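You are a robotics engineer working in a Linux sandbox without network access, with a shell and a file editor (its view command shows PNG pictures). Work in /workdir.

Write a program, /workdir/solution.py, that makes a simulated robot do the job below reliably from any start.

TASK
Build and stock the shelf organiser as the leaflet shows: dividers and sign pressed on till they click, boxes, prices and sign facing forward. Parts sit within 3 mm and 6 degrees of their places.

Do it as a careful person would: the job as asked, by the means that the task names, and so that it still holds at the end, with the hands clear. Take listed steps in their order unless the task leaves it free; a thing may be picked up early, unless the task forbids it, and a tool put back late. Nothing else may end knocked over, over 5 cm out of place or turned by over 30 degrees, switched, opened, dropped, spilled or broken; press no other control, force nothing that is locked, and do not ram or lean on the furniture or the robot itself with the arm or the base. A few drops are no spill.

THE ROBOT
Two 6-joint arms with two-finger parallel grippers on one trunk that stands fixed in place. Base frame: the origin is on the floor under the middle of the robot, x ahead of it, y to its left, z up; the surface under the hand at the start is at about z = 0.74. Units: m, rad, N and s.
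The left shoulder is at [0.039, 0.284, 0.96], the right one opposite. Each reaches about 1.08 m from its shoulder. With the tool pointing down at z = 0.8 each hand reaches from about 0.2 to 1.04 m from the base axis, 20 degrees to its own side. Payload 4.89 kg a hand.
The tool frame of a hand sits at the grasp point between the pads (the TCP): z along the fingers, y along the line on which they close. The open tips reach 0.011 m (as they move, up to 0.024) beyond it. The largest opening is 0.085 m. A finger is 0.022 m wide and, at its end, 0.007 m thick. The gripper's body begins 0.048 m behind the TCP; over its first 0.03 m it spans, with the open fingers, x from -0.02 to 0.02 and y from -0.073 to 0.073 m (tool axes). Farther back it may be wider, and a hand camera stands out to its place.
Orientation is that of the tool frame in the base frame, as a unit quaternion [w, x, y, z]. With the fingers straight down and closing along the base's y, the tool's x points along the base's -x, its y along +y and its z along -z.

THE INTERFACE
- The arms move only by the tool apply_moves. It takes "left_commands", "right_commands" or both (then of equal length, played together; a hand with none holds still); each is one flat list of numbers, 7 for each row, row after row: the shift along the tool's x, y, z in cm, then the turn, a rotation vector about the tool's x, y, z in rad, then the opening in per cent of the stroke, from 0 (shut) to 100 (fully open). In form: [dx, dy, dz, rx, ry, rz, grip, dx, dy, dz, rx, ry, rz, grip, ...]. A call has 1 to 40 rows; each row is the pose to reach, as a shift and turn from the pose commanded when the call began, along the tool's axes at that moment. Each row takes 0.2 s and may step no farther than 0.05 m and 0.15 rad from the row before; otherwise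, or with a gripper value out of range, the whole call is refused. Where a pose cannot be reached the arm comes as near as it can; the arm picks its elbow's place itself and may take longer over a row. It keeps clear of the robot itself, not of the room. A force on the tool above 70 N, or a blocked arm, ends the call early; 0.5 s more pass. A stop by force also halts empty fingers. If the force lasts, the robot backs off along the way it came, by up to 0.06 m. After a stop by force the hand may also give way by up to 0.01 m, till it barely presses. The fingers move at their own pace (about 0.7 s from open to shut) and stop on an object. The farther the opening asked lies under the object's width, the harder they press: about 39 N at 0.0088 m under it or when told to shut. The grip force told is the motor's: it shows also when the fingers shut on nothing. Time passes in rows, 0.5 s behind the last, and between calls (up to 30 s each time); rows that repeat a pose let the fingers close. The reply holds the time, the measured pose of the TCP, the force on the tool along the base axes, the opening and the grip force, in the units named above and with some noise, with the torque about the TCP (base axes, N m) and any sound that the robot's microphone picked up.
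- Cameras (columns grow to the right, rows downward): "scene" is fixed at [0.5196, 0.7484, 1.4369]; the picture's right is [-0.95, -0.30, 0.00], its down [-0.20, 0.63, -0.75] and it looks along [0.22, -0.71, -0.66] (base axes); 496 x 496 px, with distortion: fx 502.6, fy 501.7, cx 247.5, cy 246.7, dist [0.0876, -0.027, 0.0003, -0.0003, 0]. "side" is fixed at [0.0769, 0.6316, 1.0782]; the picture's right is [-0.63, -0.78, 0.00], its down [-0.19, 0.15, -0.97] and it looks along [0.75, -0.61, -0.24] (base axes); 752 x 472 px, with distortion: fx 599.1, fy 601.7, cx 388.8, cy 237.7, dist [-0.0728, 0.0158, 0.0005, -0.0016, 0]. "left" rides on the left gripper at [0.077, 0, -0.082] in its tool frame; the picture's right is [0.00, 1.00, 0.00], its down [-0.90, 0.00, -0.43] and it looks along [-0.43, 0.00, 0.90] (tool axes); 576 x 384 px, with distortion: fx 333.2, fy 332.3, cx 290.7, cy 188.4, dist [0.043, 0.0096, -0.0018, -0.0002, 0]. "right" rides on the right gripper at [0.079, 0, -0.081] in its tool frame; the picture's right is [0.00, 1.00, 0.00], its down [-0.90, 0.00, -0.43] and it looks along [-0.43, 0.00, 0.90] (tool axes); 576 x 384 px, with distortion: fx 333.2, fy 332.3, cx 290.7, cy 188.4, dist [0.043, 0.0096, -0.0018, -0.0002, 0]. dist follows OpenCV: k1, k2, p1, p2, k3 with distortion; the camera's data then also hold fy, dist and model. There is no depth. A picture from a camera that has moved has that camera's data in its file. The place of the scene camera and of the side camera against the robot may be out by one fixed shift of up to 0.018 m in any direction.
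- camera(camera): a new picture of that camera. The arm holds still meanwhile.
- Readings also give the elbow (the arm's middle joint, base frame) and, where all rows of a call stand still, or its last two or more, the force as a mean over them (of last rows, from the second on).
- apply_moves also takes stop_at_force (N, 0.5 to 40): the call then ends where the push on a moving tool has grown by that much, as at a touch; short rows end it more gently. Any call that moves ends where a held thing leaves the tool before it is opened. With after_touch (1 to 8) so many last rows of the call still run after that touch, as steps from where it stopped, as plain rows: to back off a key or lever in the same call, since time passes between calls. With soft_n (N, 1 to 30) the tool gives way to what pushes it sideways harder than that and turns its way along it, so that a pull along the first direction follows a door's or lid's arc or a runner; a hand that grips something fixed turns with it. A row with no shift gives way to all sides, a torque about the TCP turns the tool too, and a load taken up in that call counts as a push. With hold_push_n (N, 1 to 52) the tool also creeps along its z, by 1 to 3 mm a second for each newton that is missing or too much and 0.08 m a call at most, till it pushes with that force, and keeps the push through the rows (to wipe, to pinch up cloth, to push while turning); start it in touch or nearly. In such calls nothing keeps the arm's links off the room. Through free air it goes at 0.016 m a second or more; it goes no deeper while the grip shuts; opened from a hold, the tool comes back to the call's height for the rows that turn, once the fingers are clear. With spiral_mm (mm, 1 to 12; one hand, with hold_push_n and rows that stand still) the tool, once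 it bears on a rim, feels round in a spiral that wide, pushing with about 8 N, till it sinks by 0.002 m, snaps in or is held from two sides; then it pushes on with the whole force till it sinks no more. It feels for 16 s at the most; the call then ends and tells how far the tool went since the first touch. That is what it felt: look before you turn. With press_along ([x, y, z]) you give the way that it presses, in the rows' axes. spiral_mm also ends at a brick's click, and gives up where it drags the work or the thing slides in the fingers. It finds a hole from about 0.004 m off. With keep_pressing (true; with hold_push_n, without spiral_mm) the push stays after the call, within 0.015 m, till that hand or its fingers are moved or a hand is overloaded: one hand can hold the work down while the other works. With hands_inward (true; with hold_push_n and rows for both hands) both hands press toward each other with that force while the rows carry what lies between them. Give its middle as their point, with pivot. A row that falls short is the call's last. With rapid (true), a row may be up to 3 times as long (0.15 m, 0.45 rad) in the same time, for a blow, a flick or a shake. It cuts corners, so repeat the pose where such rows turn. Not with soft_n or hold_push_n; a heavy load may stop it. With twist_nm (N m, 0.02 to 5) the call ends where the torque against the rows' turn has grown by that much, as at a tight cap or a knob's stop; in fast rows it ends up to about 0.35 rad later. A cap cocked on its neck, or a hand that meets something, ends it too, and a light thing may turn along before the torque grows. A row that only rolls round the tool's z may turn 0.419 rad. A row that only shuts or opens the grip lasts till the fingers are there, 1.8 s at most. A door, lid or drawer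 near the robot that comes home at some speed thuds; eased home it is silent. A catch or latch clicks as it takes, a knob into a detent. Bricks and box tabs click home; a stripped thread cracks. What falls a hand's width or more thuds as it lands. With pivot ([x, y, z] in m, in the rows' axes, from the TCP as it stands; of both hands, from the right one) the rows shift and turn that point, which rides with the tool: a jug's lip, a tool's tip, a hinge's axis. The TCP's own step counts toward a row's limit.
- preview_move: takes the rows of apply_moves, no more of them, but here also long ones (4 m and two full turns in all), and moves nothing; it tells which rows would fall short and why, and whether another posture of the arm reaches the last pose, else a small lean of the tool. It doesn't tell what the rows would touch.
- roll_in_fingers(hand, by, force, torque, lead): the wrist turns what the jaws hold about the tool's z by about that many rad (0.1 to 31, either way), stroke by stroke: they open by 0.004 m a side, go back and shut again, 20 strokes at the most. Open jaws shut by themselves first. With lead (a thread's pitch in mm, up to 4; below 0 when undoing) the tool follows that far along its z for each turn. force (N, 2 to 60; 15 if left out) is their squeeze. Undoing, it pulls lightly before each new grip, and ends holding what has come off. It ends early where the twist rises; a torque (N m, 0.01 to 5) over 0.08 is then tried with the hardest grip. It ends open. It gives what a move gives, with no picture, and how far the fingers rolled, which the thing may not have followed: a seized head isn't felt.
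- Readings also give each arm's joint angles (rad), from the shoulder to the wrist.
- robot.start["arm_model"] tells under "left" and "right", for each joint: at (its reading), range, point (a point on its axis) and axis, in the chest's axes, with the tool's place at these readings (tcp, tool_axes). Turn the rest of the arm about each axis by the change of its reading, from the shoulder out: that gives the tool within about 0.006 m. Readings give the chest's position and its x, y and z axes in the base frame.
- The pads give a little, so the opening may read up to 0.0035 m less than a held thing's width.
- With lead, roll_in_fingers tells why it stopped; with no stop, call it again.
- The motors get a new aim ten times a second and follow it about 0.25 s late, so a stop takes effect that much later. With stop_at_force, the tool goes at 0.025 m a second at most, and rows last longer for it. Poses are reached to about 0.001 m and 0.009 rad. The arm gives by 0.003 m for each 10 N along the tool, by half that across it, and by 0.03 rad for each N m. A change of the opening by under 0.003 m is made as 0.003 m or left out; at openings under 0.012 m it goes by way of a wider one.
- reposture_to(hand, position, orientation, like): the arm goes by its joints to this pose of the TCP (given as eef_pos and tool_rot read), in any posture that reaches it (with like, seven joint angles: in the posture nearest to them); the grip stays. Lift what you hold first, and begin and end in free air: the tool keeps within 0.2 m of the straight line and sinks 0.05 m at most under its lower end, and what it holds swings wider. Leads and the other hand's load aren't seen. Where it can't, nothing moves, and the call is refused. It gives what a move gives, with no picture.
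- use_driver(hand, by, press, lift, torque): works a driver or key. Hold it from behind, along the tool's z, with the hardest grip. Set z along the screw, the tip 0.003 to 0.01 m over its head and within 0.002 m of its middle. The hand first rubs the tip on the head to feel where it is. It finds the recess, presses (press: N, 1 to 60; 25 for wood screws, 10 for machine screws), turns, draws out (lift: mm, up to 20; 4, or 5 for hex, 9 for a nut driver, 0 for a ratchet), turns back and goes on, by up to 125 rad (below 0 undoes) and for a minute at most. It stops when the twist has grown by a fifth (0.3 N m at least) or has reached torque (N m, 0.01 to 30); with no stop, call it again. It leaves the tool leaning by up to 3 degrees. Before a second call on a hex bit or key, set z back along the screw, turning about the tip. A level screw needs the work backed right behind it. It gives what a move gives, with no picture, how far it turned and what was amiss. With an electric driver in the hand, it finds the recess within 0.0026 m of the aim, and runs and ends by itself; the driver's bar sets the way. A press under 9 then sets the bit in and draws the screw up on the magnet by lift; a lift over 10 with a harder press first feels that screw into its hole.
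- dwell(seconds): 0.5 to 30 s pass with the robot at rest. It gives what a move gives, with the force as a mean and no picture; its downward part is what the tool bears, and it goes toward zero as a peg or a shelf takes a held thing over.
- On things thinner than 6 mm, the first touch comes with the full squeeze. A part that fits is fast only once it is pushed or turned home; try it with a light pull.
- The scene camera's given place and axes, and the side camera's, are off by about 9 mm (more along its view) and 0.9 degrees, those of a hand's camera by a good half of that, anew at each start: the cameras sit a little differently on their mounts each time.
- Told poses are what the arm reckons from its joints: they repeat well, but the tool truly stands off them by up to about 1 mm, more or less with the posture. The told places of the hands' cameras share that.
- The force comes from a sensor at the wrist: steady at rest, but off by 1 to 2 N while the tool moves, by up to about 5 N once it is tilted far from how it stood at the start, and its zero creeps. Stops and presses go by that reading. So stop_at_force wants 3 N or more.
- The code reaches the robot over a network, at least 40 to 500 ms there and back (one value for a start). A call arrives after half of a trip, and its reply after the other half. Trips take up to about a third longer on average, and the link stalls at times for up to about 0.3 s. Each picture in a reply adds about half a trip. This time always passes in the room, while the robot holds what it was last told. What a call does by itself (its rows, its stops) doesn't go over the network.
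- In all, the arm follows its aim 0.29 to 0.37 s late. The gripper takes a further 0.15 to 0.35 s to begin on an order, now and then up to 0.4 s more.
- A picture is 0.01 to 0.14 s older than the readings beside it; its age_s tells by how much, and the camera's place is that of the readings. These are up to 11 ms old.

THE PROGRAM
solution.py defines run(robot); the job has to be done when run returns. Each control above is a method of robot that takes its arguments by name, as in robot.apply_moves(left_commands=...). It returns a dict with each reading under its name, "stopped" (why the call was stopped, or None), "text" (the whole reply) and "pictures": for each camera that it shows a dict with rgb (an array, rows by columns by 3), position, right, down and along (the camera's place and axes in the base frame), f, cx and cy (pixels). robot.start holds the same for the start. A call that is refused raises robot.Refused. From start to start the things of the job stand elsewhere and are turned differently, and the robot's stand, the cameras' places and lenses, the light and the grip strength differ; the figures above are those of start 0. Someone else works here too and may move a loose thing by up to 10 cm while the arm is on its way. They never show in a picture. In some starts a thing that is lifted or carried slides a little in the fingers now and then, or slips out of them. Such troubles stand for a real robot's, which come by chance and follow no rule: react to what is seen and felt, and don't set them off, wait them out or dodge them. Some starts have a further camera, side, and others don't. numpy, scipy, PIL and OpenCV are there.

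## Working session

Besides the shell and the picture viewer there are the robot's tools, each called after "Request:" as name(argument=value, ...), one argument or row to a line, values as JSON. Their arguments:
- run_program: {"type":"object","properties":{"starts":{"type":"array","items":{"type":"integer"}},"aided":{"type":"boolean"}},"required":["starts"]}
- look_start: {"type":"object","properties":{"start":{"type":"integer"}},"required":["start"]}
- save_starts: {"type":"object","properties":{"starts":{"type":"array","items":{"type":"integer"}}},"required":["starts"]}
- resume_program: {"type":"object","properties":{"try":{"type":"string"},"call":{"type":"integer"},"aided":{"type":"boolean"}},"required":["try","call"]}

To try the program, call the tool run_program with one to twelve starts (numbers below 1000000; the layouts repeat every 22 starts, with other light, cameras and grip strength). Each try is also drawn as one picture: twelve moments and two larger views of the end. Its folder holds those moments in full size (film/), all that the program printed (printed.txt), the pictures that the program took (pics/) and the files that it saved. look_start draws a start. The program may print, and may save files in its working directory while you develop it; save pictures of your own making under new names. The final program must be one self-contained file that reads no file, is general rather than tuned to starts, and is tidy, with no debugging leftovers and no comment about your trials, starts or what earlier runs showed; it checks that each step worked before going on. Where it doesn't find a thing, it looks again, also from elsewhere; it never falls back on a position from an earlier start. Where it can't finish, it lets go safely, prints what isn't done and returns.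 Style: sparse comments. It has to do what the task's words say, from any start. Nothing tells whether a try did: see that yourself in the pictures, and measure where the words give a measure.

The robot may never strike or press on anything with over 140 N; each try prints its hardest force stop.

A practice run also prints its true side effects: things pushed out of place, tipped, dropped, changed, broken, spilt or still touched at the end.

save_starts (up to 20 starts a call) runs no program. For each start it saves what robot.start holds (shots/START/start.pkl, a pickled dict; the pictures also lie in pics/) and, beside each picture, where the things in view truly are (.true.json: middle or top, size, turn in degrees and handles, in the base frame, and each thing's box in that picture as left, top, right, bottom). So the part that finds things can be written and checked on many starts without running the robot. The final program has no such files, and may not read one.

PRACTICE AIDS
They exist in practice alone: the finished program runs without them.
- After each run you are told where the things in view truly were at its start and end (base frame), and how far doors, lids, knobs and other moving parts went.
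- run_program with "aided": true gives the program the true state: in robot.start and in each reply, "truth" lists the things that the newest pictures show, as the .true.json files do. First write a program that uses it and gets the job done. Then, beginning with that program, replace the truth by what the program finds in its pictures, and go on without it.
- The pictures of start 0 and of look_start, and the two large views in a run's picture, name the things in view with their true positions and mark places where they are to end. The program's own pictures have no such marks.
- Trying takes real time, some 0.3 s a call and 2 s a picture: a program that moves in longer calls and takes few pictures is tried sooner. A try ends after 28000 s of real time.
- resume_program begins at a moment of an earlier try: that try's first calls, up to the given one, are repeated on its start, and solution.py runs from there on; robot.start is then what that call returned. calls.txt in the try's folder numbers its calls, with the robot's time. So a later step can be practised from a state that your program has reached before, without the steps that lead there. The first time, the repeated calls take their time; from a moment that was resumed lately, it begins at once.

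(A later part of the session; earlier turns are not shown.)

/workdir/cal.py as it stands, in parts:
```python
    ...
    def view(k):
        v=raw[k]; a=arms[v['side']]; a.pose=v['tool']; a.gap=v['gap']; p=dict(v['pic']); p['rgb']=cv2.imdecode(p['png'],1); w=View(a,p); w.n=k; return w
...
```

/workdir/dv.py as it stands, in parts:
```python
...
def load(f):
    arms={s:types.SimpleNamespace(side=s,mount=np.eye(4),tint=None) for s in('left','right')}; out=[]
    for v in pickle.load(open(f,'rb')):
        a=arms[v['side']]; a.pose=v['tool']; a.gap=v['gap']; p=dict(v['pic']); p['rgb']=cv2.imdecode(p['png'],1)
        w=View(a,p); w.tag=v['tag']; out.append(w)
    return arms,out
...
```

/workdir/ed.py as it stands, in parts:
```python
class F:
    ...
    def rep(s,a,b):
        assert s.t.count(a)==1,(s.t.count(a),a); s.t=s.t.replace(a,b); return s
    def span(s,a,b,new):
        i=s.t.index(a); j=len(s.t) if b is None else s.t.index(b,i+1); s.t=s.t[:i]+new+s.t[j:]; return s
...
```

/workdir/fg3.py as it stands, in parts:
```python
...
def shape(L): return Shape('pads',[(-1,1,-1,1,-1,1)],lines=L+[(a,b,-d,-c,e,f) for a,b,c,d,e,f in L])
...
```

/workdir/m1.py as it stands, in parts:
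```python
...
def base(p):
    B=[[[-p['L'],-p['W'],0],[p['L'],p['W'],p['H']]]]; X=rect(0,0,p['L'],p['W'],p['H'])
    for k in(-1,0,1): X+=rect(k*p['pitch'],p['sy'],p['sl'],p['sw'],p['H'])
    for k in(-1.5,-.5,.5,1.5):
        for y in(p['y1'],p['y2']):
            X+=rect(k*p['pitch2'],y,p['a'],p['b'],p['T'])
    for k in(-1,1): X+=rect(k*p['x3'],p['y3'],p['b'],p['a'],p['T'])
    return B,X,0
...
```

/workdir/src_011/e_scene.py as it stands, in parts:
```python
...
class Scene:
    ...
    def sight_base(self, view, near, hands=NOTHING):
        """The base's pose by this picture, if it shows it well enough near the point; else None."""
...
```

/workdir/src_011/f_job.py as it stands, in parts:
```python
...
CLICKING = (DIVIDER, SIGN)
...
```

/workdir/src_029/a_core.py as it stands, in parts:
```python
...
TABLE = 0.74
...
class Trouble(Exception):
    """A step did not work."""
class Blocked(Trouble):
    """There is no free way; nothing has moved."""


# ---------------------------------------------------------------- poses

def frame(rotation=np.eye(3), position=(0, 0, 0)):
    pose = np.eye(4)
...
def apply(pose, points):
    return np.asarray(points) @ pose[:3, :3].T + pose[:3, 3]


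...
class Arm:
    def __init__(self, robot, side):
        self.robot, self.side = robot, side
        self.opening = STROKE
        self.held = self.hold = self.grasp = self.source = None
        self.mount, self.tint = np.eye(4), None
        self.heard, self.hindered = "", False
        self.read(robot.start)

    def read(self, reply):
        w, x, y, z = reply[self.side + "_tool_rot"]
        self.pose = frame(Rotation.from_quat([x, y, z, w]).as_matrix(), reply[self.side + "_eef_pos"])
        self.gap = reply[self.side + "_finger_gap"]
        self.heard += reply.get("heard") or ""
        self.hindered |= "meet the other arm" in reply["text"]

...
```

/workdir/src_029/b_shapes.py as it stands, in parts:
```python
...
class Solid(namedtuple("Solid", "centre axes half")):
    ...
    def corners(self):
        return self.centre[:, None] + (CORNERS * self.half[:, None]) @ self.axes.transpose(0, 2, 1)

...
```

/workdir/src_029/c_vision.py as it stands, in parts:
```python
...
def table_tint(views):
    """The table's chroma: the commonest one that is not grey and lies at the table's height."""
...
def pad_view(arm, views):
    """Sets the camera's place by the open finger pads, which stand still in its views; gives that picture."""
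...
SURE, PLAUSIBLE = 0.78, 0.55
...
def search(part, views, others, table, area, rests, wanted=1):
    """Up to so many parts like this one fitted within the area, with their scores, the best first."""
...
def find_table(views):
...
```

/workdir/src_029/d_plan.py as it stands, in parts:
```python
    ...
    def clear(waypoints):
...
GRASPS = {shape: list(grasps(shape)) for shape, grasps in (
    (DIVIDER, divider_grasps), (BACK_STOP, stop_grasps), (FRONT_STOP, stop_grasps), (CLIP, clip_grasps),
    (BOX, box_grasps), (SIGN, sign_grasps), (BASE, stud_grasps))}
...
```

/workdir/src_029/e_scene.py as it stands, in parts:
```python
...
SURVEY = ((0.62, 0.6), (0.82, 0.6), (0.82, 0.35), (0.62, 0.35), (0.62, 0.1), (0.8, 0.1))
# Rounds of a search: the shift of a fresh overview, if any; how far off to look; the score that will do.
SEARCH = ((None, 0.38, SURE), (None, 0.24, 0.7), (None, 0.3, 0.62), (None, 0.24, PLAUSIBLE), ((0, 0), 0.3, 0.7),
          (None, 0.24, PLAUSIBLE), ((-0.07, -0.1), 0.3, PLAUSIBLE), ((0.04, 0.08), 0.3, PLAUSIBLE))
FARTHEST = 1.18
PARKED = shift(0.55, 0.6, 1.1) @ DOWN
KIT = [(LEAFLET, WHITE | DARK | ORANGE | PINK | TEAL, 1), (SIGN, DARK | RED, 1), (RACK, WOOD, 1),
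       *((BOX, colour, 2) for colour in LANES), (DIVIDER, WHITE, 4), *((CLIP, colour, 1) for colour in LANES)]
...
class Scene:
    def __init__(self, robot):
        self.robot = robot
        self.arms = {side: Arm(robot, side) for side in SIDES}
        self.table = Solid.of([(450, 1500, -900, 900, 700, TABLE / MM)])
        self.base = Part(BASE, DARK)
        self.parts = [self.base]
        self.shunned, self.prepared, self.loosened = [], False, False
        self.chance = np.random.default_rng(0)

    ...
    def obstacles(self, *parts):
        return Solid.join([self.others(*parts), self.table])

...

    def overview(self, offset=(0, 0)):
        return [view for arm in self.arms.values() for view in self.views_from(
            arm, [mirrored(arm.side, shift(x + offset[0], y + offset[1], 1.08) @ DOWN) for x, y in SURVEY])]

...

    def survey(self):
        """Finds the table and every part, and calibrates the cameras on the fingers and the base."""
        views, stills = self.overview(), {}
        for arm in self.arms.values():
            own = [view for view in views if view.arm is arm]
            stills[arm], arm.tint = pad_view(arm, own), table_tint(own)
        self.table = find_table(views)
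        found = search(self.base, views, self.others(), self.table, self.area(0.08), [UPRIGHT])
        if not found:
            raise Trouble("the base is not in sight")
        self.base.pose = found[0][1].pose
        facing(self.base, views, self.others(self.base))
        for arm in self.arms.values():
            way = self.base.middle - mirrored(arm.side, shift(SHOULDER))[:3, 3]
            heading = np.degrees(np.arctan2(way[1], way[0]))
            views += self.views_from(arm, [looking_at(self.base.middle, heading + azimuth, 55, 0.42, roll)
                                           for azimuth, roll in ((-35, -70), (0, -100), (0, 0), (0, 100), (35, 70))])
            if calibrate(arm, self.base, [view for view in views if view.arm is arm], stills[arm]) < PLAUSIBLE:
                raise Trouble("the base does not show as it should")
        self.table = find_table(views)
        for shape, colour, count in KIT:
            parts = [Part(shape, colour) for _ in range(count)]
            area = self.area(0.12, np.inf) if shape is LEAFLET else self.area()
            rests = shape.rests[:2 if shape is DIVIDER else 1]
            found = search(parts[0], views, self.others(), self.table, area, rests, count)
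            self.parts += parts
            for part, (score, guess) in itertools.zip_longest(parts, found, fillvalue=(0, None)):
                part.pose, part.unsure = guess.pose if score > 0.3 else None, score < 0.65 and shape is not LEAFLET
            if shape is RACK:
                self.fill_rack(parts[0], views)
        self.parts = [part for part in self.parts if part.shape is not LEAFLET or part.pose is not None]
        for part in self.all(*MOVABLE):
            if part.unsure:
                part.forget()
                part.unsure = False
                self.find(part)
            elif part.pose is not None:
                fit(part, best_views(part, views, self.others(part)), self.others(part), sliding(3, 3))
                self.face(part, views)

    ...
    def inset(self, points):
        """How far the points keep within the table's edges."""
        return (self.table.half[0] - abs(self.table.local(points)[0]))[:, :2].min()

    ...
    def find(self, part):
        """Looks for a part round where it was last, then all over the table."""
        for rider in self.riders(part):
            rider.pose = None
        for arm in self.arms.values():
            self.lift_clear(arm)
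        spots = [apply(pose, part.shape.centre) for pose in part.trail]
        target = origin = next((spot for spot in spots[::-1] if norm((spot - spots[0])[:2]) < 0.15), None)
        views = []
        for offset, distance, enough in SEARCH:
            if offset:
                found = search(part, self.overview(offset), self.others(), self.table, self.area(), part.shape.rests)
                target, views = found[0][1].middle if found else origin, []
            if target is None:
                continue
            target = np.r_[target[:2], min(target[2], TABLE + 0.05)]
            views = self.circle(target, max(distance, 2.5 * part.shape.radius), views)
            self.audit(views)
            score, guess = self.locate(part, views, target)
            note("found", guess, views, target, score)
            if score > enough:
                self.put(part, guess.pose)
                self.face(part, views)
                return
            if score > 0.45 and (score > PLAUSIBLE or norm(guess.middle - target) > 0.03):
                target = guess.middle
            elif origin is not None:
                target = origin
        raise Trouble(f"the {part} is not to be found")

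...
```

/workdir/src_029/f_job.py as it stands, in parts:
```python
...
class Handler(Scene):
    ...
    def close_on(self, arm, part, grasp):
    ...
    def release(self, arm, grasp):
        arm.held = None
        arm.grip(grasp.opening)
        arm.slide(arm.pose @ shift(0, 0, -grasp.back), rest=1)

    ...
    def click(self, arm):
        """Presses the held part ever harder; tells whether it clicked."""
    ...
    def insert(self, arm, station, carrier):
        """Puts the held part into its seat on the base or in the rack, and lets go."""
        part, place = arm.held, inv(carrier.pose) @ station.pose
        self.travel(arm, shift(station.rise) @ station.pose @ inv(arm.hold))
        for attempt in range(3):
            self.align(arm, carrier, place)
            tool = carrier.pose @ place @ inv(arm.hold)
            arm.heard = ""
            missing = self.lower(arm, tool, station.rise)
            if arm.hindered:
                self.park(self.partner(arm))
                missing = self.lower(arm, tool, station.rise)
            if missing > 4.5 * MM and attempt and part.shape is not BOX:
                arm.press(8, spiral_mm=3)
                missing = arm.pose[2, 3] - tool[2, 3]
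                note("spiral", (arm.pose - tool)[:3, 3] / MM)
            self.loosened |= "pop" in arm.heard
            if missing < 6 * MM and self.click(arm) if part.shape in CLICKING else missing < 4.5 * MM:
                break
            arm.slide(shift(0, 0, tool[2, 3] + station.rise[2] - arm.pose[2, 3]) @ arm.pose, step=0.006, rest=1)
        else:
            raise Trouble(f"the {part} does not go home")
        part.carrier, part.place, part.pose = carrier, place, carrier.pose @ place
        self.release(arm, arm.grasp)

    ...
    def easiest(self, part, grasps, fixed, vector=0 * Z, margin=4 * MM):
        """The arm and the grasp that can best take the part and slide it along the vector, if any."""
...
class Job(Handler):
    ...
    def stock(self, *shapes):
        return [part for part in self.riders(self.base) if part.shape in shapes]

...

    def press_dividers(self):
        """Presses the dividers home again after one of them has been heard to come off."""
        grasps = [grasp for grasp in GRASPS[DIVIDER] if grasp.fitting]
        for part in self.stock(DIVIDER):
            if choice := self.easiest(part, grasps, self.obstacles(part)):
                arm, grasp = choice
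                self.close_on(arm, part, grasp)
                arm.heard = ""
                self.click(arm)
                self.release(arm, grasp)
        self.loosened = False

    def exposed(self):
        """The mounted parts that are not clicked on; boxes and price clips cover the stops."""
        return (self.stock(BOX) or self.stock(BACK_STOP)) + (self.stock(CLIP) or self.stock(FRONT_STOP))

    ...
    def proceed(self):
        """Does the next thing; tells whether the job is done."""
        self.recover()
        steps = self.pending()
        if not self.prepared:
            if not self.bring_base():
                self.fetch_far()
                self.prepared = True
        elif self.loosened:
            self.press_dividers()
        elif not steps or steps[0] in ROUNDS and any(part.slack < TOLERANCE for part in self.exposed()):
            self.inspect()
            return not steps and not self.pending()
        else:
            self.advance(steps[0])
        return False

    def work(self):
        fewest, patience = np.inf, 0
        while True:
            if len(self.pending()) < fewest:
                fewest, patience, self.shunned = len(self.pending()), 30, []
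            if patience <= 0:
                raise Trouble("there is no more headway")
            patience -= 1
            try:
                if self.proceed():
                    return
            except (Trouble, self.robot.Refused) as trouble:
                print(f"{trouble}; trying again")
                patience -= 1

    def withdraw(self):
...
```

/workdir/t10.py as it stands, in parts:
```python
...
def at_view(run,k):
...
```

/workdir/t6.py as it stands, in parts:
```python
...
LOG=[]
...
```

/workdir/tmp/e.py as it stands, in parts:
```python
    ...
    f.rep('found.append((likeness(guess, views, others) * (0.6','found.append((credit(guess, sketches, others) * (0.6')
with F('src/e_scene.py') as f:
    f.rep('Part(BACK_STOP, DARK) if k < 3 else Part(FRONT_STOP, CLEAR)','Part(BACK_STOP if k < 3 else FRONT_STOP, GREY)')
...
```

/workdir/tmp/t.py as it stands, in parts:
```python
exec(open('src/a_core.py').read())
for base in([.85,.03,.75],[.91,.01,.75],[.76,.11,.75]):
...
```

Request:
run_program(
  starts=[37,38,39,58],
  aided=true,
)

```text
start 37: the program ran to its end; ended at 4983 s after 2128 calls; force stops 0; side effects: none; picture: runs/029_start37/film.png
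truly, at the start (base frame, m): shelf organiser base middle [0.859, 0.094, 0.75], turned -98.0 degrees; clear front stop middle [0.665, 0.446, 0.776], turned -96.0 degrees; clear front stop middle [0.709, 0.441, 0.776], turned -96.0 degrees; clear front stop middle [0.754, 0.436, 0.776], turned -96.0 degrees; grey back stop middle [0.655, 0.342, 0.786], turned -96.0 degrees; grey back stop middle [0.7, 0.337, 0.786], turned -96.0 degrees; grey back stop middle [0.745, 0.333, 0.786], turned -96.0 degrees; pink rose mask box middle [0.695, 0.21, 0.8], turned 149.0 degrees; pink rose mask box middle [0.655, -0.01, 0.8], turned 65.0 degrees; pink price clip middle [0.668, -0.391, 0.758], turned 9.0 degrees; teal sea spray box middle [0.771, -0.216, 0.8], turned -128.0 degrees; teal sea spray box middle [1.013, 0.046, 0.8], turned -8.0 degrees; teal price clip middle [0.66, -0.129, 0.758], turned 51.0 degrees; orange ginger tonic box middle [0.827, -0.317, 0.8], turned -179.0 degrees; orange ginger tonic box middle [0.699, -0.325, 0.8], turned 177.0 degrees; orange price clip middle [0.659, 0.074, 0.758], turned 7.0 degrees
truly, at the end (base frame, m): shelf organiser base middle [0.813, 0.056, 0.75], turned -98.0 degrees; clear front stop middle [0.728, -0.017, 0.784], turned -98.0 degrees; clear front stop middle [0.752, 0.151, 0.784], turned -98.0 degrees; clear front stop middle [0.74, 0.067, 0.784], turned -98.0 degrees; grey back stop middle [0.839, -0.032, 0.794], turned 82.0 degrees; grey back stop middle [0.85, 0.052, 0.794], turned -98.0 degrees; grey back stop middle [0.863, 0.136, 0.794], turned -98.0 degrees; pink rose mask box middle [0.834, 0.139, 0.812], turned -98.0 degrees; pink rose mask box middle [0.785, 0.147, 0.812], turned -98.0 degrees; pink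 price clip middle [0.752, 0.151, 0.808], turned -98.0 degrees; teal sea spray box middle [0.823, 0.056, 0.812], turned -98.0 degrees; teal sea spray box middle [0.773, 0.063, 0.812], turned -97.0 degrees; teal price clip middle [0.74, 0.067, 0.808], turned -98.0 degrees; orange ginger tonic box middle [0.81, -0.029, 0.812], turned -100.0 degrees; orange ginger tonic box middle [0.761, -0.022, 0.812], turned -98.0 degrees; orange price clip middle [0.728, -0.017, 0.808], turned -98.0 degrees
the sign slipped out of the fingers; trying again
The organiser is built and stocked.
cpu 427 calls 2128 views 473 t 4982.9

start 38: the program ran to its end; ended at 4828 s after 2074 calls; force stops 0; side effects: none; picture: runs/029_start38/film.png
truly, at the start (base frame, m): shelf organiser base middle [0.84, 0.095, 0.75], turned 90.0 degrees; clear front stop middle [0.674, 0.414, 0.776], turned -92.0 degrees; clear front stop middle [0.719, 0.412, 0.776], turned -92.0 degrees; clear front stop middle [0.764, 0.41, 0.776], turned -92.0 degrees; grey back stop middle [0.672, 0.31, 0.786], turned -92.0 degrees; grey back stop middle [0.717, 0.308, 0.786], turned -92.0 degrees; grey back stop middle [0.762, 0.306, 0.786], turned -92.0 degrees; pink rose mask box middle [1.084, -0.175, 0.8], turned -137.0 degrees; pink rose mask box middle [0.668, -0.277, 0.8], turned 142.0 degrees; pink price clip middle [0.654, 0.045, 0.758], turned 77.0 degrees; teal sea spray box middle [0.86, -0.272, 0.8], turned -108.0 degrees; teal sea spray box middle [0.789, -0.169, 0.8], turned 43.0 degrees; teal price clip middle [0.885, -0.1, 0.758], turned 142.0 degrees; orange ginger tonic box middle [0.709, -0.132, 0.8], turned -77.0 degrees; orange ginger tonic box middle [0.747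, -0.297, 0.8], turned 75.0 degrees; orange price clip middle [0.722, -0.407, 0.758], turned -173.0 degrees
truly, at the end (base frame, m): shelf organiser base middle [0.826, 0.079, 0.75], turned 90.0 degrees; clear front stop middle [0.901, 0.164, 0.784], turned -90.0 degrees; clear front stop middle [0.9, 0.079, 0.784], turned 90.0 degrees; clear front stop middle [0.9, -0.007, 0.784], turned 90.0 degrees; grey back stop middle [0.788, 0.165, 0.794], turned -90.0 degrees; grey back stop middle [0.789, 0.079, 0.794], turned 90.0 degrees; grey back stop middle [0.788, -0.005, 0.794], turned -90.0 degrees; pink rose mask box middle [0.867, -0.007, 0.812], turned 90.0 degrees; pink rose mask box middle [0.817, -0.006, 0.812], turned 89.0 degrees; pink price clip middle [0.9, -0.006, 0.808], turned 90.0 degrees; teal sea spray box middle [0.867, 0.08, 0.812], turned 90.0 degrees; teal sea spray box middle [0.816, 0.078, 0.812], turned 90.0 degrees; teal price clip middle [0.901, 0.078, 0.808], turned 90.0 degrees; orange ginger tonic box middle [0.816, 0.164, 0.812], turned 89.0 degrees; orange ginger tonic box middle [0.867, 0.165, 0.812], turned 90.0 degrees; orange price clip middle [0.901, 0.163, 0.808], turned 90.0 degrees
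the teal box is not in its place; trying again
The organiser is built and stocked.
cpu 425 calls 2074 views 471 t 4827.9

start 39: the program ran to its end; ended at 11237 s after 3796 calls; force stops 0; side effects: lanes sign on the floor; lanes divider1 was dropped, not set down; lanes pink0 was dropped, not set down; lanes orange0 was dropped, not set down; lanes pink1 was dropped, not set down; lanes sign was dropped, not set down; picture: runs/029_start39/film.png
truly, at the start (base frame, m): shelf organiser base middle [0.875, 0.107, 0.75], turned -15.0 degrees; clear front stop middle [0.712, 0.504, 0.776], turned -90.0 degrees; clear front stop middle [0.757, 0.504, 0.776], turned -90.0 degrees; clear front stop middle [0.802, 0.504, 0.776], turned -90.0 degrees; grey back stop middle [0.713, 0.4, 0.786], turned -90.0 degrees; grey back stop middle [0.758, 0.4, 0.786], turned -90.0 degrees; grey back stop middle [0.803, 0.4, 0.786], turned -90.0 degrees; pink rose mask box middle [0.668, -0.226, 0.8], turned -160.0 degrees; pink rose mask box middle [0.953, -0.344, 0.8], turned -132.0 degrees; pink price clip middle [0.649, -0.018, 0.758], turned -92.0 degrees; teal sea spray box middle [1.02, -0.147, 0.8], turned 4.0 degrees; teal sea spray box middle [0.735, -0.123, 0.8], turned 122.0 degrees; teal price clip middle [0.666, 0.08, 0.758], turned 151.0 degrees; orange ginger tonic box middle [0.704, -0.349, 0.8], turned 13.0 degrees; orange ginger tonic box middle [0.758, -0.223, 0.8], turned -118.0 degrees; orange price clip middle [0.891, -0.209, 0.758], turned -42.0 degrees
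truly, at the end (base frame, m): shelf organiser base middle [0.761, 0.127, 0.75], turned -8.0 degrees; clear front stop middle [0.667, 0.067, 0.784], turned 172.0 degrees; clear front stop middle [0.751, 0.054, 0.784], turned 171.0 degrees; clear front stop middle [0.835, 0.042, 0.784], turned -8.0 degrees; grey back stop middle [0.683, 0.178, 0.794], turned 172.0 degrees; grey back stop middle [0.767, 0.165, 0.794], turned 171.0 degrees; grey back stop middle [0.852, 0.152, 0.794], turned -8.0 degrees; pink rose mask box middle [0.679, 0.149, 0.812], turned -9.0 degrees; pink rose mask box middle [0.67, 0.1, 0.812], turned -8.0 degrees; pink price clip middle [0.667, 0.067, 0.808], turned -8.0 degrees; teal sea spray box middle [0.755, 0.087, 0.812], turned -8.0 degrees; teal sea spray box middle [0.764, 0.135, 0.812], turned -9.0 degrees; teal price clip middle [0.75, 0.054, 0.808], turned -8.0 degrees; orange ginger tonic box middle [0.839, 0.075, 0.812], turned -9.0 degrees; orange ginger tonic box middle [0.846, 0.123, 0.812], turned -9.0 degrees; orange price clip middle [0.834, 0.042, 0.808], turned -8.0 degrees
Stopped: there is no more headway.
Not in place: sign
cpu 1932 calls 3796 views 1219 t 11236.7

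start 58: the program ran to its end; ended at 2757 s after 973 calls; force stops 0; side effects: none; picture: runs/029_start58/film.png
truly, at the start (base frame, m): shelf organiser base middle [0.912, 0.011, 0.75], turned 176.0 degrees; clear front stop middle [0.663, 0.286, 0.776], turned -71.0 degrees; clear front stop middle [0.705, 0.3, 0.776], turned -71.0 degrees; clear front stop middle [0.748, 0.315, 0.776], turned -71.0 degrees; grey back stop middle [0.698, 0.188, 0.786], turned -71.0 degrees; grey back stop middle [0.741, 0.203, 0.786], turned -71.0 degrees; grey back stop middle [0.783, 0.217, 0.786], turned -71.0 degrees; pink rose mask box middle [0.945, -0.168, 0.8], turned 123.0 degrees; pink rose mask box middle [0.787, -0.433, 0.8], turned -63.0 degrees; pink price clip middle [0.753, -0.522, 0.758], turned 69.0 degrees; teal sea spray box middle [0.734, -0.251, 0.8], turned 55.0 degrees; teal sea spray box middle [0.681, -0.075, 0.8], turned -89.0 degrees; teal price clip middle [0.779, -0.128, 0.758], turned 144.0 degrees; orange ginger tonic box middle [0.652, -0.204, 0.8], turned -167.0 degrees; orange ginger tonic box middle [0.832, -0.214, 0.8], turned 83.0 degrees; orange price clip middle [0.969, -0.472, 0.758], turned -168.0 degrees
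truly, at the end (base frame, m): shelf organiser base middle [0.775, 0.015, 0.75], turned 168.0 degrees; clear front stop middle [0.663, 0.286, 0.776], turned -71.0 degrees; clear front stop middle [0.705, 0.3, 0.776], turned -71.0 degrees; clear front stop middle [0.748, 0.315, 0.776], turned -71.0 degrees; grey back stop middle [0.767, -0.022, 0.794], turned 168.0 degrees; grey back stop middle [0.698, 0.043, 0.763], turned 168.0 degrees; grey back stop middle [0.851, -0.039, 0.794], turned -12.0 degrees; pink rose mask box middle [0.945, -0.168, 0.8], turned 123.0 degrees; pink rose mask box middle [0.787, -0.433, 0.8], turned -63.0 degrees; pink price clip middle [0.753, -0.522, 0.758], turned 69.0 degrees; teal sea spray box middle [0.734, -0.251, 0.8], turned 55.0 degrees; teal sea spray box middle [0.649, -0.374, 0.8], turned -89.0 degrees; teal price clip middle [0.849, -0.324, 0.758], turned -180.0 degrees; orange ginger tonic box middle [0.652, -0.204, 0.8], turned -167.0 degrees; orange ginger tonic box middle [0.832, -0.214, 0.8], turned 83.0 degrees; orange price clip middle [0.969, -0.472, 0.758], turned -168.0 degrees
Stopped: there is no more headway.
Not in place: back stop, front stop, front stop, front stop, pink price clip, teal price clip, orange price clip, pink box, teal box, orange box, pink box, teal box, orange box, sign
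cpu 406 calls 973 views 235 t 2756.8
```

```bash
cd /workdir && export OMP_NUM_THREADS=1 && awk '/=== step 6/{f=1} f' runs/029_start58/log.txt | cut -c1-190 | head -50; grep -c . runs/029_start58/log.txt; awk '/=== step 19/{f=1} f' runs/029_start39/log.txt | cut -c1-170 | head -24
```

```text
=== step 6 call 618
[618 1411s] leg back stop [0.724 0.425 0.742] [('l', 'x74', [-0.0, 0.9, 0.5], [0.68, -0.0], 0.02)]
[624 1427s] seen v129 [-0.1  0.   0.3][ 0.   0.5 -0. ] 0.80 
[627 1433s] grip 0.0734 0.074
[629]   !! thud 
[629] INJECTED drop of back stop at [0.688 0.055 0.866]
the back stop slipped out of the fingers; trying again
[632]   ?? grey back stop [0.698, 0.038, 0.778] -180.0 tilt 90 lost
[638 1463s] audit v130 v131 [-3.2 -1.7 -0. ][-0.   0.   6.1] 0.71 orange box 
[638 1463s] found v130 v131 v132 back stop [0.698 0.038 0.779] [ 0.64  0.77 -0.01] 0.76
[646 1491s] audit v131 v133 v134 v135 [-1.5 -3.5  0. ][-0.  -0.   4.8] 0.82 teal box 
[646 1491s] audit v131 v133 v134 v135 [-0.1  2.2  0. ][-0. -0.  0.] 0.84 orange box 
[646 1491s] audit v130 v131 v133 v134 v135 [-0.9 -1.6  0. ][ 0.  -0.   0.5] 0.86 orange box 
[646 1491s] found v130 v131 v132 v133 v134 v135 back stop [0.698 0.038 0.779] [ 0.64  0.77 -0.01] 0.77
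[652 1526s] drag [14.3 68.5 -0. ] [ 0.3 -0.1 -8.2]
[657]   ?? grey back stop [0.698, 0.043, 0.763] 168.0 tilt 90 lost
[664 1558s] found v136 v137 v138 back stop [0.698 0.044 0.765] [ 0.2   0.98 -0.03] 0.70
[673 1592s] found v136 v137 v138 v139 v140 v141 back stop [0.698 0.043 0.764] [0.23 0.97 0.04] 0.69
[682 1630s] audit v136 v137 v139 v140 v141 v142 v143 v144 [ 0.4 -1.4  0. ][0.  0.  0.1] 0.71 teal box 
[682 1630s] audit v137 v139 v140 v141 v142 v143 v144 [-0.3  1.9  0. ][-0.  -0.   0.2] 0.75 orange box 
[682 1630s] found v136 v137 v138 v139 v140 v141 v142 v143 v144 back stop [0.698 0.043 0.764] [0.23 0.97 0.01] 0.69
[682 1630s] leg teal box [ 0.65  -0.125  0.8  ] [('r', 'x54', [-0.0, -0.0, 1.0], [0.65, -0.37], 0.0)]
[686 1657s] seen v145 [ 0.2  0.7 -0. ][ 0.   0.  -0.7] 0.78 
[689 1663s] grip 0.053 0.054
[693 1671s] hold v146 [-0.1 -0.5  3.2][0.1 0.5 0.1] 0.74 
[695 1674s] down [ 0.1  0.1 -2.8]
[698 1678s] seen v147 [-0.4 -0.9 -0. ][ 0.  -0.   0.5] 0.62 
[698 1678s] leg teal price clip [ 0.779 -0.128  0.758] [('r', 'y14', [-0.0, -0.0, 1.0], [0.85, -0.32], 0.0)]
[702 1691s] seen v148 [-0.   0.3 -0. ][0.  0.  0.5] 0.88 
[705 1697s] grip 0.0139 0.014
[709 1704s] hold v149 [-0.9 -0.2  1.2][ 0.  -0.3  0. ] 0.91 
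[711 1708s] down [-0.   0.5 -1.2]
[714 1711s] seen v150 [ 0.8 -0.5 -0. ][0.  0.  0.3] 0.93 
no back stop can be brought to its place; trying again
[725 1748s] found v151 v152 v153 back stop [0.698 0.044 0.764] [ 0.24  0.97 -0.02] 0.75
[734 1782s] audit v151 v152 v154 v155 v156 [-1.1 -4.1  0. ][ 0.   0.  -0.3] 0.82 teal box 
[734 1782s] audit v152 v154 v155 v156 [-0.1  1.9  0. ][-0.  -0.   0.5] 0.81 orange box 
[734 1782s] found v151 v152 v153 v154 v155 v156 back stop [0.697 0.043 0.764] [0.25 0.97 0.03] 0.70
[743 1818s] audit v151 v152 v154 v155 v156 v157 v158 v159 [ 0.7 -1.8  0. ][0. 0. 0.] 0.69 teal box 
[743 1818s] audit v152 v154 v155 v156 v157 v158 v159 [0.  1.7 0. ][ 0.  -0.   0.8] 0.85 orange box 
[743 1818s] found v151 v152 v153 v154 v155 v156 v157 v158 v159 back stop [0.698 0.043 0.764] [0.25 0.97 0.02] 0.73
no back stop can be brought to its place; trying again
[752 1856s] audit v160 v161 [-0.8 -1.5 -0. ][ 0.  -0.   0.7] 0.86 orange box 
[752 1856s] found v160 v161 v162 back stop [0.698 0.044 0.765] [ 0.24  0.97 -0.02] 0.74
[761 1890s] audit v160 v161 v163 v164 v165 [-0.8 -1.5 -0. ][ 0.  -0.   0.7] 0.86 orange box 
[761 1890s] found v160 v161 v162 v163 v164 v165 back stop [0.698 0.043 0.764] [0.24 0.97 0.02] 0.70
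[770 1927s] audit v160 v161 v163 v164 v165 v166 v167 v168 [-0.9 -3.3  0. ][-0.  -0.   3.8] 0.73 teal box 
[770 1927s] audit v161 v163 v164 v165 v166 v167 v168 [-0.4  2.   0. ][-0.   0.   0.3] 0.89 orange box 
[770 1927s] found v160 v161 v162 v163 v164 v165 v166 v167 v168 back stop [0.698 0.043 0.764] [0.22 0.97 0.01] 0.73
no back stop can be brought to its place; trying again
341
=== step 19 call 1880
[1880 5191s] leg sign [ 0.809 -0.268  0.83 ] [('r', 'y4', [-0.5, -0.0, 0.9], [0.77, 0.2], 0.0)]
[1884 5203s] seen v406 [ 1.6 -0.3  0. ][-0.  0.  0.] 0.90 
[1887 5210s] grip 0.004 0.004
[1889]   !! thud, thud 
[1889] INJECTED drop of sign at [0.641 0.264 0.939]
the sign slipped out of the fingers; trying again
[1890]   !! thud 
[1897 5237s] found v407 v408 v409 sign [0.571 0.219 0.863] [-0.57 -0.21  0.79] 0.32
[1905 5266s] audit v408 v409 v410 v411 v412 [-0.5  1.1 -0. ][ 0.   0.  -0.2] 0.91 rack 
[1905 5266s] found v407 v408 v409 v410 v411 v412 sign [0.699 0.142 0.755] [-0.18  0.98 -0.  ] 0.37
[1913 5301s] audit v408 v409 v410 v411 v412 v413 v414 v415 [0.5 1.2 0. ][ 0.  -0.  -0.2] 0.82 rack 
[1913 5301s] found v407 v408 v409 v410 v411 v412 v413 v414 v415 sign [0.769 0.2   0.838] [-0.  0.  1.] 0.23
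[1921 5344s] found v407 v408 v409 v410 v411 v412 v413 v414 v415 v416 v417 v418 sign [0.773 0.199 0.838] [-0.  0.  1.] 0.23
[1953 5435s] found v431 v432 v433 sign [0.655 0.252 1.027] [-0.15  0.14  0.98] 0.00
[1961 5465s] found v431 v432 v433 v434 v435 v436 sign [0.624 0.183 0.84 ] [-0.97  0.25  0.03] 0.31
[1993 5543s] found v449 v450 v451 sign [0.655 0.252 1.027] [-0.15  0.14  0.98] 0.00
[2023 5619s] found v462 v463 v464 sign [0.569 0.327 0.825] [-0.01  0.33 -0.94] 0.27
the sign is not to be found; trying again
[2031 5650s] found v465 v466 v467 sign [0.562 0.286 0.868] [ 0.59  0.28 -0.76] 0.37
[2038 5674s] found v465 v466 v467 v468 v469 v470 sign [0.692 0.096 0.791] [-0.47 -0.87  0.16] 0.33
[2049 5722s] audit v466 v467 v468 v469 v470 v471 v472 v473 [0.1 1.1 0. ][ 0.   0.  -0.3] 0.82 rack 
[2049 5722s] found v465 v466 v467 v468 v469 v470 v471 v472 v473 sign [0.572 0.235 0.826] [-0.    0.29 -0.96] 0.23
[2058 5769s] found v465 v466 v467 v468 v469 v470 v471 v472 v473 v474 v475 v476 sign [0.77  0.201 0.839] [-0.  0.  1.] 0.23
```

```bash
cd /workdir && cat > t40.py <<'EOF'
import glob,re,collections
n=0; C=collections.Counter()
for d in sorted(glob.glob('runs/0[12]*_start*')):
    try: L=open(d+'/log.txt').read().split('\n')
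    except Exception: continue
    if not any('=== step 0' in l for l in L): continue
    legs=0; out=[]; last=max([int(l.split()[2]) for l in L if l.startswith('=== step')]); inj=any('INJECTED' in l for l in L)
    for i,l in enumerate(L):
        if '] leg ' in l: legs+=1
        m=re.match(r'the (.*) slipped out',l)
        if m and not any('INJECTED' in x for x in L[i-2:i]):
            prev=[x.split('] ')[1].split()[0] for x in L[max(0,i-4):i] if re.match(r'\[\d+ \d+s\]',x)]
            out.append(f"{m[1]}@{legs}({prev[-1] if prev else ''})"); C[m[1].split()[-1] if 'stop' not in m[1] else m[1]]+=1
    n+=1
    if out: print(d[5:],'inj'*inj,'last',last,'legs',legs,out)
print(n,C)
EOF
python3 t40.py
```

```text
011_start11  last 8 legs 14 ['divider@3(grip)', 'front stop@14(grip)']
013_start15  last 19 legs 31 ['pink price clip@19(grip)']
016_start0  last 19 legs 39 ['divider@10(grip)', 'front stop@20(grip)', 'teal box@33(grip)', 'teal box@34(grip)']
016_start1  last 19 legs 38 ['divider@11(grip)', 'teal price clip@22(grip)', 'teal price clip@23(grip)', 'pink box@29(grip)', 'pink box@30(grip)']
016_start19  last 19 legs 40 ['divider@4(grip)', 'divider@5(grip)', 'divider@13(grip)', 'pink box@31(grip)', 'sign@39(grip)']
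016_start20  last 19 legs 34 ['divider@10(grip)', 'orange box@32(grip)']
016_start3  last 19 legs 37 ['divider@7(grip)', 'divider@9(grip)', 'front stop@17(grip)', 'front stop@19(grip)', 'teal box@28(grip)', 'sign@35(grip)']
019_start26  last 19 legs 29 ['pink box@25(grip)']
019_start28  last 19 legs 28 ['divider@3(grip)']
020_start31 inj last 6 legs 18 ['divider@7(grip)']
026_start35 inj last 19 legs 85 ['divider@5(grip)', 'divider@14(grip)', 'divider@17(grip)', 'orange box@57(grip)', 'sign@74(grip)']
026_start36 inj last 6 legs 26 ['divider@5(grip)', 'divider@10(grip)', 'back stop@24(base)']
027_start45  last 19 legs 32 ['divider@5(grip)']
027_start46  last 19 legs 31 ['divider@8(grip)', 'pink box@22(grip)']
028_start54  last 19 legs 33 ['divider@8(grip)']
028_start55  last 19 legs 30 ['divider@4(grip)']
028_start56  last 19 legs 31 ['divider@2(grip)', 'divider@6(grip)', 'divider@7(grip)', 'sign@30(grip)']
029_start37 inj last 19 legs 79 ['divider@7(grip)', 'teal box@54(grip)']
52 Counter({'divider': 24, 'box': 11, 'front stop': 4, 'sign': 4, 'clip': 3, 'back stop': 1})
```

```bash
cd /workdir && export OMP_NUM_THREADS=1 && cat > t41.py <<'EOF'
"""share of carrying time with the load near / beyond the table edge"""
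from t10 import *
import t6
REC=[]
_p=Arm.play
def play(self,poses,rest=0,**o):
    if self.held:
        for q in poses:
            T=q@self.hold; m=apply(T,self.held.shape.centre)
            REC.append((self.held.shape.name,JOB.inset(m),apply(T,self.held.shape.vertices)[:,2].min()-TABLE,'stop_at_force' in o or len(poses)<4))
    return _p(self,poses,rest,**o)
Arm.play=play
for s in eval(sys.argv[1]):
    run=f'028_start{s}'; raw=pickle.load(open(f'runs/{run}/views.pkl','rb')); k0=next(k for k,v in enumerate(raw) if v.get('fits') and v['fits'][0][0]=='seen'); del raw
    JOB,_=at_view(run,k0); LOG.clear()
    try: JOB.work()
    except Exception: __builtins__.print('FAIL',traceback.format_exc()[-300:])
    __builtins__.print(s,JOB.table.corners()[0,:,:2].min(0),JOB.table.corners()[0,:,:2].max(0),len([l for l in LOG if ':' in l]))
for n in sorted({r[0] for r in REC}):
    a=np.array([r[1:] for r in REC if r[0]==n],float); hi=a[:,1]>.04
    __builtins__.print(f"{n:12s} rows {len(a)} beyond {np.mean(a[:,0]<0):.3f} high&<3cm {np.mean(hi&(a[:,0]<.03)):.3f} high&<6cm {np.mean(hi&(a[:,0]<.06)):.3f} high&<10cm {np.mean(hi&(a[:,0]<.1)):.3f} height pct",np.percentile(a[:,1],[50,90,99]).round(2))
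EOF
(python3 t41.py 'range(48,54)' > tmp/o1 2>&1 & python3 t41.py 'range(54,60)' > tmp/o2 2>&1; wait); cat tmp/o1 tmp/o2 | cut -c1-170
```

```text
48 [ 0.6 -0.6] [1.314 0.702] 30
49 [ 0.594 -0.606] [1.32  0.696] 29
50 [ 0.6 -0.6] [1.32  0.702] 27
51 [ 0.6 -0.6] [1.32  0.702] 26
52 [ 0.6   -0.696] [1.32 0.6 ] 30
53 [ 0.6   -0.696] [1.32 0.6 ] 28
back stop    rows 784 beyond 0.000 high&<3cm 0.000 high&<6cm 0.006 high&<10cm 0.097 height pct [0.06 0.13 0.15]
box          rows 2086 beyond 0.001 high&<3cm 0.003 high&<6cm 0.009 high&<10cm 0.093 height pct [0.07 0.17 0.27]
divider      rows 2093 beyond 0.000 high&<3cm 0.002 high&<6cm 0.025 high&<10cm 0.069 height pct [0.03 0.12 0.18]
front stop   rows 750 beyond 0.000 high&<3cm 0.000 high&<6cm 0.000 high&<10cm 0.073 height pct [0.06 0.12 0.17]
price clip   rows 834 beyond 0.000 high&<3cm 0.000 high&<6cm 0.034 high&<10cm 0.175 height pct [0.09 0.15 0.19]
sign         rows 393 beyond 0.000 high&<3cm 0.000 high&<6cm 0.000 high&<10cm 0.008 height pct [0.03 0.17 0.22]
54 [ 0.6 -0.6] [1.326 0.702] 31
55 [ 0.6   -0.546] [1.32 0.75] 28
56 [ 0.6   -0.696] [1.32 0.6 ] 25
57 [ 0.6   -0.702] [1.32 0.6 ] 34
58 [ 0.6   -0.702] [1.32 0.6 ] 29
59 [ 0.594 -0.552] [1.32 0.75] 31
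back stop    rows 812 beyond 0.000 high&<3cm 0.000 high&<6cm 0.000 high&<10cm 0.052 height pct [0.07 0.13 0.14]
box          rows 2167 beyond 0.000 high&<3cm 0.000 high&<6cm 0.019 high&<10cm 0.063 height pct [0.07 0.17 0.26]
divider      rows 2070 beyond 0.000 high&<3cm 0.001 high&<6cm 0.008 high&<10cm 0.028 height pct [0.03 0.1  0.17]
front stop   rows 830 beyond 0.000 high&<3cm 0.000 high&<6cm 0.000 high&<10cm 0.045 height pct [0.06 0.12 0.2 ]
price clip   rows 953 beyond 0.000 high&<3cm 0.000 high&<6cm 0.063 high&<10cm 0.137 height pct [0.09 0.19 0.29]
sign         rows 332 beyond 0.000 high&<3cm 0.000 high&<6cm 0.009 high&<10cm 0.021 height pct [0.03 0.15 0.22]
```

```bash
cd /workdir && grep -B2 -A1 "!! .*pop" runs/0[12]*/log.txt | cut -c6-150 | head -60; grep -h "!! " runs/02[789]*/log.txt | sed 's/^\[[0-9]*\] *//' | sed 's/in row [0-9]*//; s/(left hand)//; s/(right hand)//' | cut -c1-90 | sort | uniq -c | sort -rn | head -20
```

```text
020_start30/log.txt-[750 1728s] hold v168 v169 [ 0.5 -0.2 -0.5][ 0.1  0.  -0. ] 0.74 
020_start30/log.txt-[755 1734s] lower False [ 0.3  0.  25.1]
020_start30/log.txt:[756]   !! pop, pop stopped in row 6 (left hand): it sank and bears again, or is held from two sides; the commanded pose is n
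020_start30/log.txt-[756 1754s] spiral [  0.3   6.4 -10.5]

026_start35/log.txt-[629 1487s] lower False [ 0.3 -0.3  5.2]
026_start35/log.txt-[630 1505s] spiral [0.3 0.1 4.9]
026_start35/log.txt:[631]   !! pop 
026_start35/log.txt-the back stop does not go home; trying again

026_start35/log.txt-[678 1616s] hold v148 v149 [-0.2 -0.2  0.6][ 0.2 -0.   0.1] 0.69 
026_start35/log.txt-[683 1626s] lower False [ 0.1 -0.3  4.5]
026_start35/log.txt:[684]   !! pop 
026_start35/log.txt-[684 1643s] spiral [-1.8  0.8  4. ]

028_start55/log.txt-[185 495s] seen v50 [-0.4 -0.2 -0. ][ 0.  -0.   0.2] 0.82 
028_start55/log.txt-[188 501s] grip 0.004 0.004
028_start55/log.txt:[189]   !! pop 
028_start55/log.txt-[194 510s] base v51 [-0.   0.2  0.2] 0.86 0.07 

029_start39/log.txt-[842 2298s] leg front stop [0.75  0.064 0.775] [('l', 'z64', [0.3, 1.0, -0.0], [0.71, 0.3], 0.0)]
029_start39/log.txt-[845 2309s] seen v185 [ 0.9 -0.6 -0.1][0.1 0.2 0. ] 0.88 
029_start39/log.txt:[848]   !! pop stopped in row 2 (left hand): the held thing left the tool; the commanded pose is now the measured one
029_start39/log.txt-[848 2316s] grip 0.0493 0.064
    118 !! snap 
     30 !! None stopped  : the held thing left the tool; the commanded pose is now the measured on
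     21 !! thud 
      2 !! thud stopped  : the held thing left the tool; the commanded pose is now the measured on
      2 !! None stopped  : it sank and bears again, or is held from two sides; the commanded pose 
      1 !! thud, thud 
      1 !! snap, thud stopped  : the held thing left the tool; the commanded pose is now the measu
      1 !! snap stopped  : the force on the tool changed by as much as was asked; the commanded po
      1 !! pop stopped  : the held thing left the tool; the commanded pose is now the measured one
      1 !! pop 
```

```bash
cd /workdir && export OMP_NUM_THREADS=1 && cat > e_.py <<'EOF'
from ed import *
with F('src/a_core.py') as f:
    f.rep('''    """There is no free way; nothing has moved."""
''','''    """There is no free way; nothing has moved."""


class Lost(Trouble):
    """A thorough search has not turned up a part."""
''')
    f.rep('''self.heard, self.hindered = "", False''','''self.heard, self.hindered, self.popped = "", False, False''')
    f.rep('''        self.heard += reply.get("heard") or ""
''','''        sounds = reply.get("heard") or ""
        self.heard += sounds
        self.popped |= "pop" in sounds
''')
with F('src/e_scene.py') as f:
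    f.rep("self.shunned, self.prepared, self.loosened = [], False, False","self.shunned, self.prepared = [], False")
    f.span("# Rounds of a search","FARTHEST =",'''OFFSETS = ((0, 0), (-0.07, -0.1), (0.04, 0.08))
# Rounds of a search: the offset of a fresh overview, if any; how far off to look; the score that will do.
SEARCH = ((None, 0.38, SURE), (None, 0.24, 0.7), (None, 0.3, 0.62), (None, 0.24, PLAUSIBLE), (OFFSETS[0], 0.3, 0.7),
          (None, 0.24, PLAUSIBLE), (OFFSETS[1], 0.3, PLAUSIBLE), (OFFSETS[2], 0.3, PLAUSIBLE))
''')
    f.rep("def overview(self, offset=(0, 0)):","def overview(self, offset):")
    f.span("    def survey(self):","        found = search(self.base",'''    def sight_base(self, offset):
        """Finds the table and the base, and calibrates the cameras on the fingers and the base; gives the views."""
        views, stills = self.overview(offset), {}
        for arm in self.arms.values():
            own = [view for view in views if view.arm is arm]
            arm.mount = np.eye(4)
            stills[arm], arm.tint = pad_view(arm, own), table_tint(own)
        self.table, self.base.pose = find_table(views), None
''')
    f.rep('''        self.table = find_table(views)
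        for shape, colour, count in KIT:
''','''        self.table = find_table(views)
        return views

    def survey(self):
        """Finds every part, and which way it faces."""
        for offset in OFFSETS:
            try:
                views = self.sight_base(offset)
                break
            except Trouble as trouble:
                print(f"{trouble}; looking again")
        else:
            raise Lost("the base is not to be found")
        for shape, colour, count in KIT:
''')
    f.rep('''                part.unsure = False
                self.find(part)
''','''                part.unsure = False
                with suppress(Trouble):
                    self.find(part)
''')
    f.rep('''raise Trouble(f"the {part} is not to be found")''','''raise Lost(f"the {part} is not to be found")''')
with F('src/f_job.py') as f:
    f.rep('''            self.loosened |= "pop" in arm.heard
''','')
    f.span("    def press_dividers(self):","    def exposed(self):",'''    def press_again(self):
        """Presses the clicked parts home again after one of them has been heard to come off."""
        for part in self.stock(*CLICKING):
            grasps = [grasp for grasp in GRASPS[part.shape] if grasp.fitting]
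            if choice := self.easiest(part, grasps, self.obstacles(part)):
                arm, grasp = choice
                self.close_on(arm, part, grasp)
                arm.heard = ""
                self.click(arm)
                self.release(arm, grasp)
        for arm in self.arms.values():
            arm.popped = False

''')
    f.rep('''        elif self.loosened:
            self.press_dividers()
''','''        elif any(arm.popped for arm in self.arms.values()):
            self.press_again()
''')
    f.rep('''                print(f"{trouble}; trying again")
                patience -= 1
''','''                print(f"{trouble}; trying again")
                patience -= 7 if isinstance(trouble, Lost) else 1
''')
EOF
python3 e_.py && sed -n '/def sight_base/,/def area/p' src/e_scene.py; grep -n "press_dividers\|loosened" -r src t*.py | head; grep -h -A14 "!! .*pop" runs/026_start35/log.txt | cut -c1-120 | tail -32
```

```text
    def sight_base(self, offset):
        """Finds the table and the base, and calibrates the cameras on the fingers and the base; gives the views."""
        views, stills = self.overview(offset), {}
        for arm in self.arms.values():
            own = [view for view in views if view.arm is arm]
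            arm.mount = np.eye(4)
            stills[arm], arm.tint = pad_view(arm, own), table_tint(own)
        self.table, self.base.pose = find_table(views), None
        found = search(self.base, views, self.others(), self.table, self.area(0.08), [UPRIGHT])
        if not found:
            raise Trouble("the base is not in sight")
        self.base.pose = found[0][1].pose
        facing(self.base, views, self.others(self.base))
        for arm in self.arms.values():
            way = self.base.middle - mirrored(arm.side, shift(SHOULDER))[:3, 3]
            heading = np.degrees(np.arctan2(way[1], way[0]))
            views += self.views_from(arm, [looking_at(self.base.middle, heading + azimuth, 55, 0.42, roll)
                                           for azimuth, roll in ((-35, -70), (0, -100), (0, 0), (0, 100), (35, 70))])
            if calibrate(arm, self.base, [view for view in views if view.arm is arm], stills[arm]) < PLAUSIBLE:
                raise Trouble("the base does not show as it should")
        self.table = find_table(views)
        return views

    def survey(self):
        """Finds every part, and which way it faces."""
        for offset in OFFSETS:
            try:
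                views = self.sight_base(offset)
                break
            except Trouble as trouble:
                print(f"{trouble}; looking again")
        else:
            raise Lost("the base is not to be found")
        for shape, colour, count in KIT:
            parts = [Part(shape, colour) for _ in range(count)]
            area = self.area(0.12, np.inf) if shape is LEAFLET else self.area()
            rests = shape.rests[:2 if shape is DIVIDER else 1]
            found = search(parts[0], views, self.others(), self.table, area, rests, count)
            self.parts += parts
            for part, (score, guess) in itertools.zip_longest(parts, found, fillvalue=(0, None)):
                part.pose, part.unsure = guess.pose if score > 0.3 else None, score < 0.65 and shape is not LEAFLET
            if shape is RACK:
                self.fill_rack(parts[0], views)
        self.parts = [part for part in self.parts if part.shape is not LEAFLET or part.pose is not None]
        for part in self.all(*MOVABLE):
            if part.unsure:
                part.forget()
                part.unsure = False
                with suppress(Trouble):
                    self.find(part)
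            elif part.pose is not None:
                fit(part, best_views(part, views, self.others(part)), self.others(part), sliding(3, 3))
                self.face(part, views)

    def area(self, margin=0.0, farthest=FARTHEST):
[631]   !! pop 
the back stop does not go home; trying again
[636]   ?? grey back stop [0.672, 0.216, 0.804] -92.0 tilt 5 known
[636 1521s] hold v141 [1.5 0.8 1.8][ 0.1 -1.   0. ] 0.85 
[638 1525s] down [-0.  -0.2  6.6]
[641 1528s] seen v142 [ 0.7  0.1 -0. ][ 1.3  0.  -0.5] 0.74 
[641 1528s] leg back stop [0.673 0.216 0.786] [('r', 'y5', [-0.3, -0.0, 1.0], [0.76, -0.02], 0.0)]
[645 1542s] seen v143 [ 0.3  1.1 -0. ][0.  0.  0.8] 0.75 
[648 1548s] grip 0.0052 0.005
[656 1565s] base v144 [-0.6  0.2  0.1] 0.66 0.07 
[656 1565s] base v145 [2.2 0.4 0. ] 0.68 0.17 
[656 1565s] hold v144 v145 [-1.   1.8 -0.3][ 0.  -0.4  0.2] 0.69 
[661 1574s] lower False [-0.2 -0.1  5.4]
[666 1581s] base v146 [ 0.2 -0.3  0.8] 0.88 0.07 
[666 1581s] base v147 [ 1.9  0.6 -0.3] 0.82 0.16 
--
[684]   !! pop 
[684 1643s] spiral [-1.8  0.8  4. ]
[688 1647s] base v150 [ 0.4  0.3 -0.3] 0.90 0.06 
[688 1647s] base v151 [0.9 0.1 0.6] 0.73 0.12 
[688 1647s] done v150 v151 [ 1.2 -0.3  4.3][-0.  -0.  -0.3] 0.76 back stop TRUE [ 1.1 -0.9  4.5] yaw -180.0 tilt 0
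[694 1661s] seen v152 [-1.  -0.3 -0. ][ 0. -0.  0.] 0.93 
[697 1668s] grip 0.004 0.004
[698 1670s] press 25 
[699 1672s] press 40 
[700 1674s] press 52 
[707 1684s] seen v153 [-0.9  0.1  0. ][0.  0.  0.4] 0.94 
[710 1690s] grip 0.004 0.004
[711]   !! snap 
[711 1692s] press 25 snap
[718 1710s] seen v154 [-0.4 -0.2 -0. ][ 0.  -0.  -0.2] 0.91 
```

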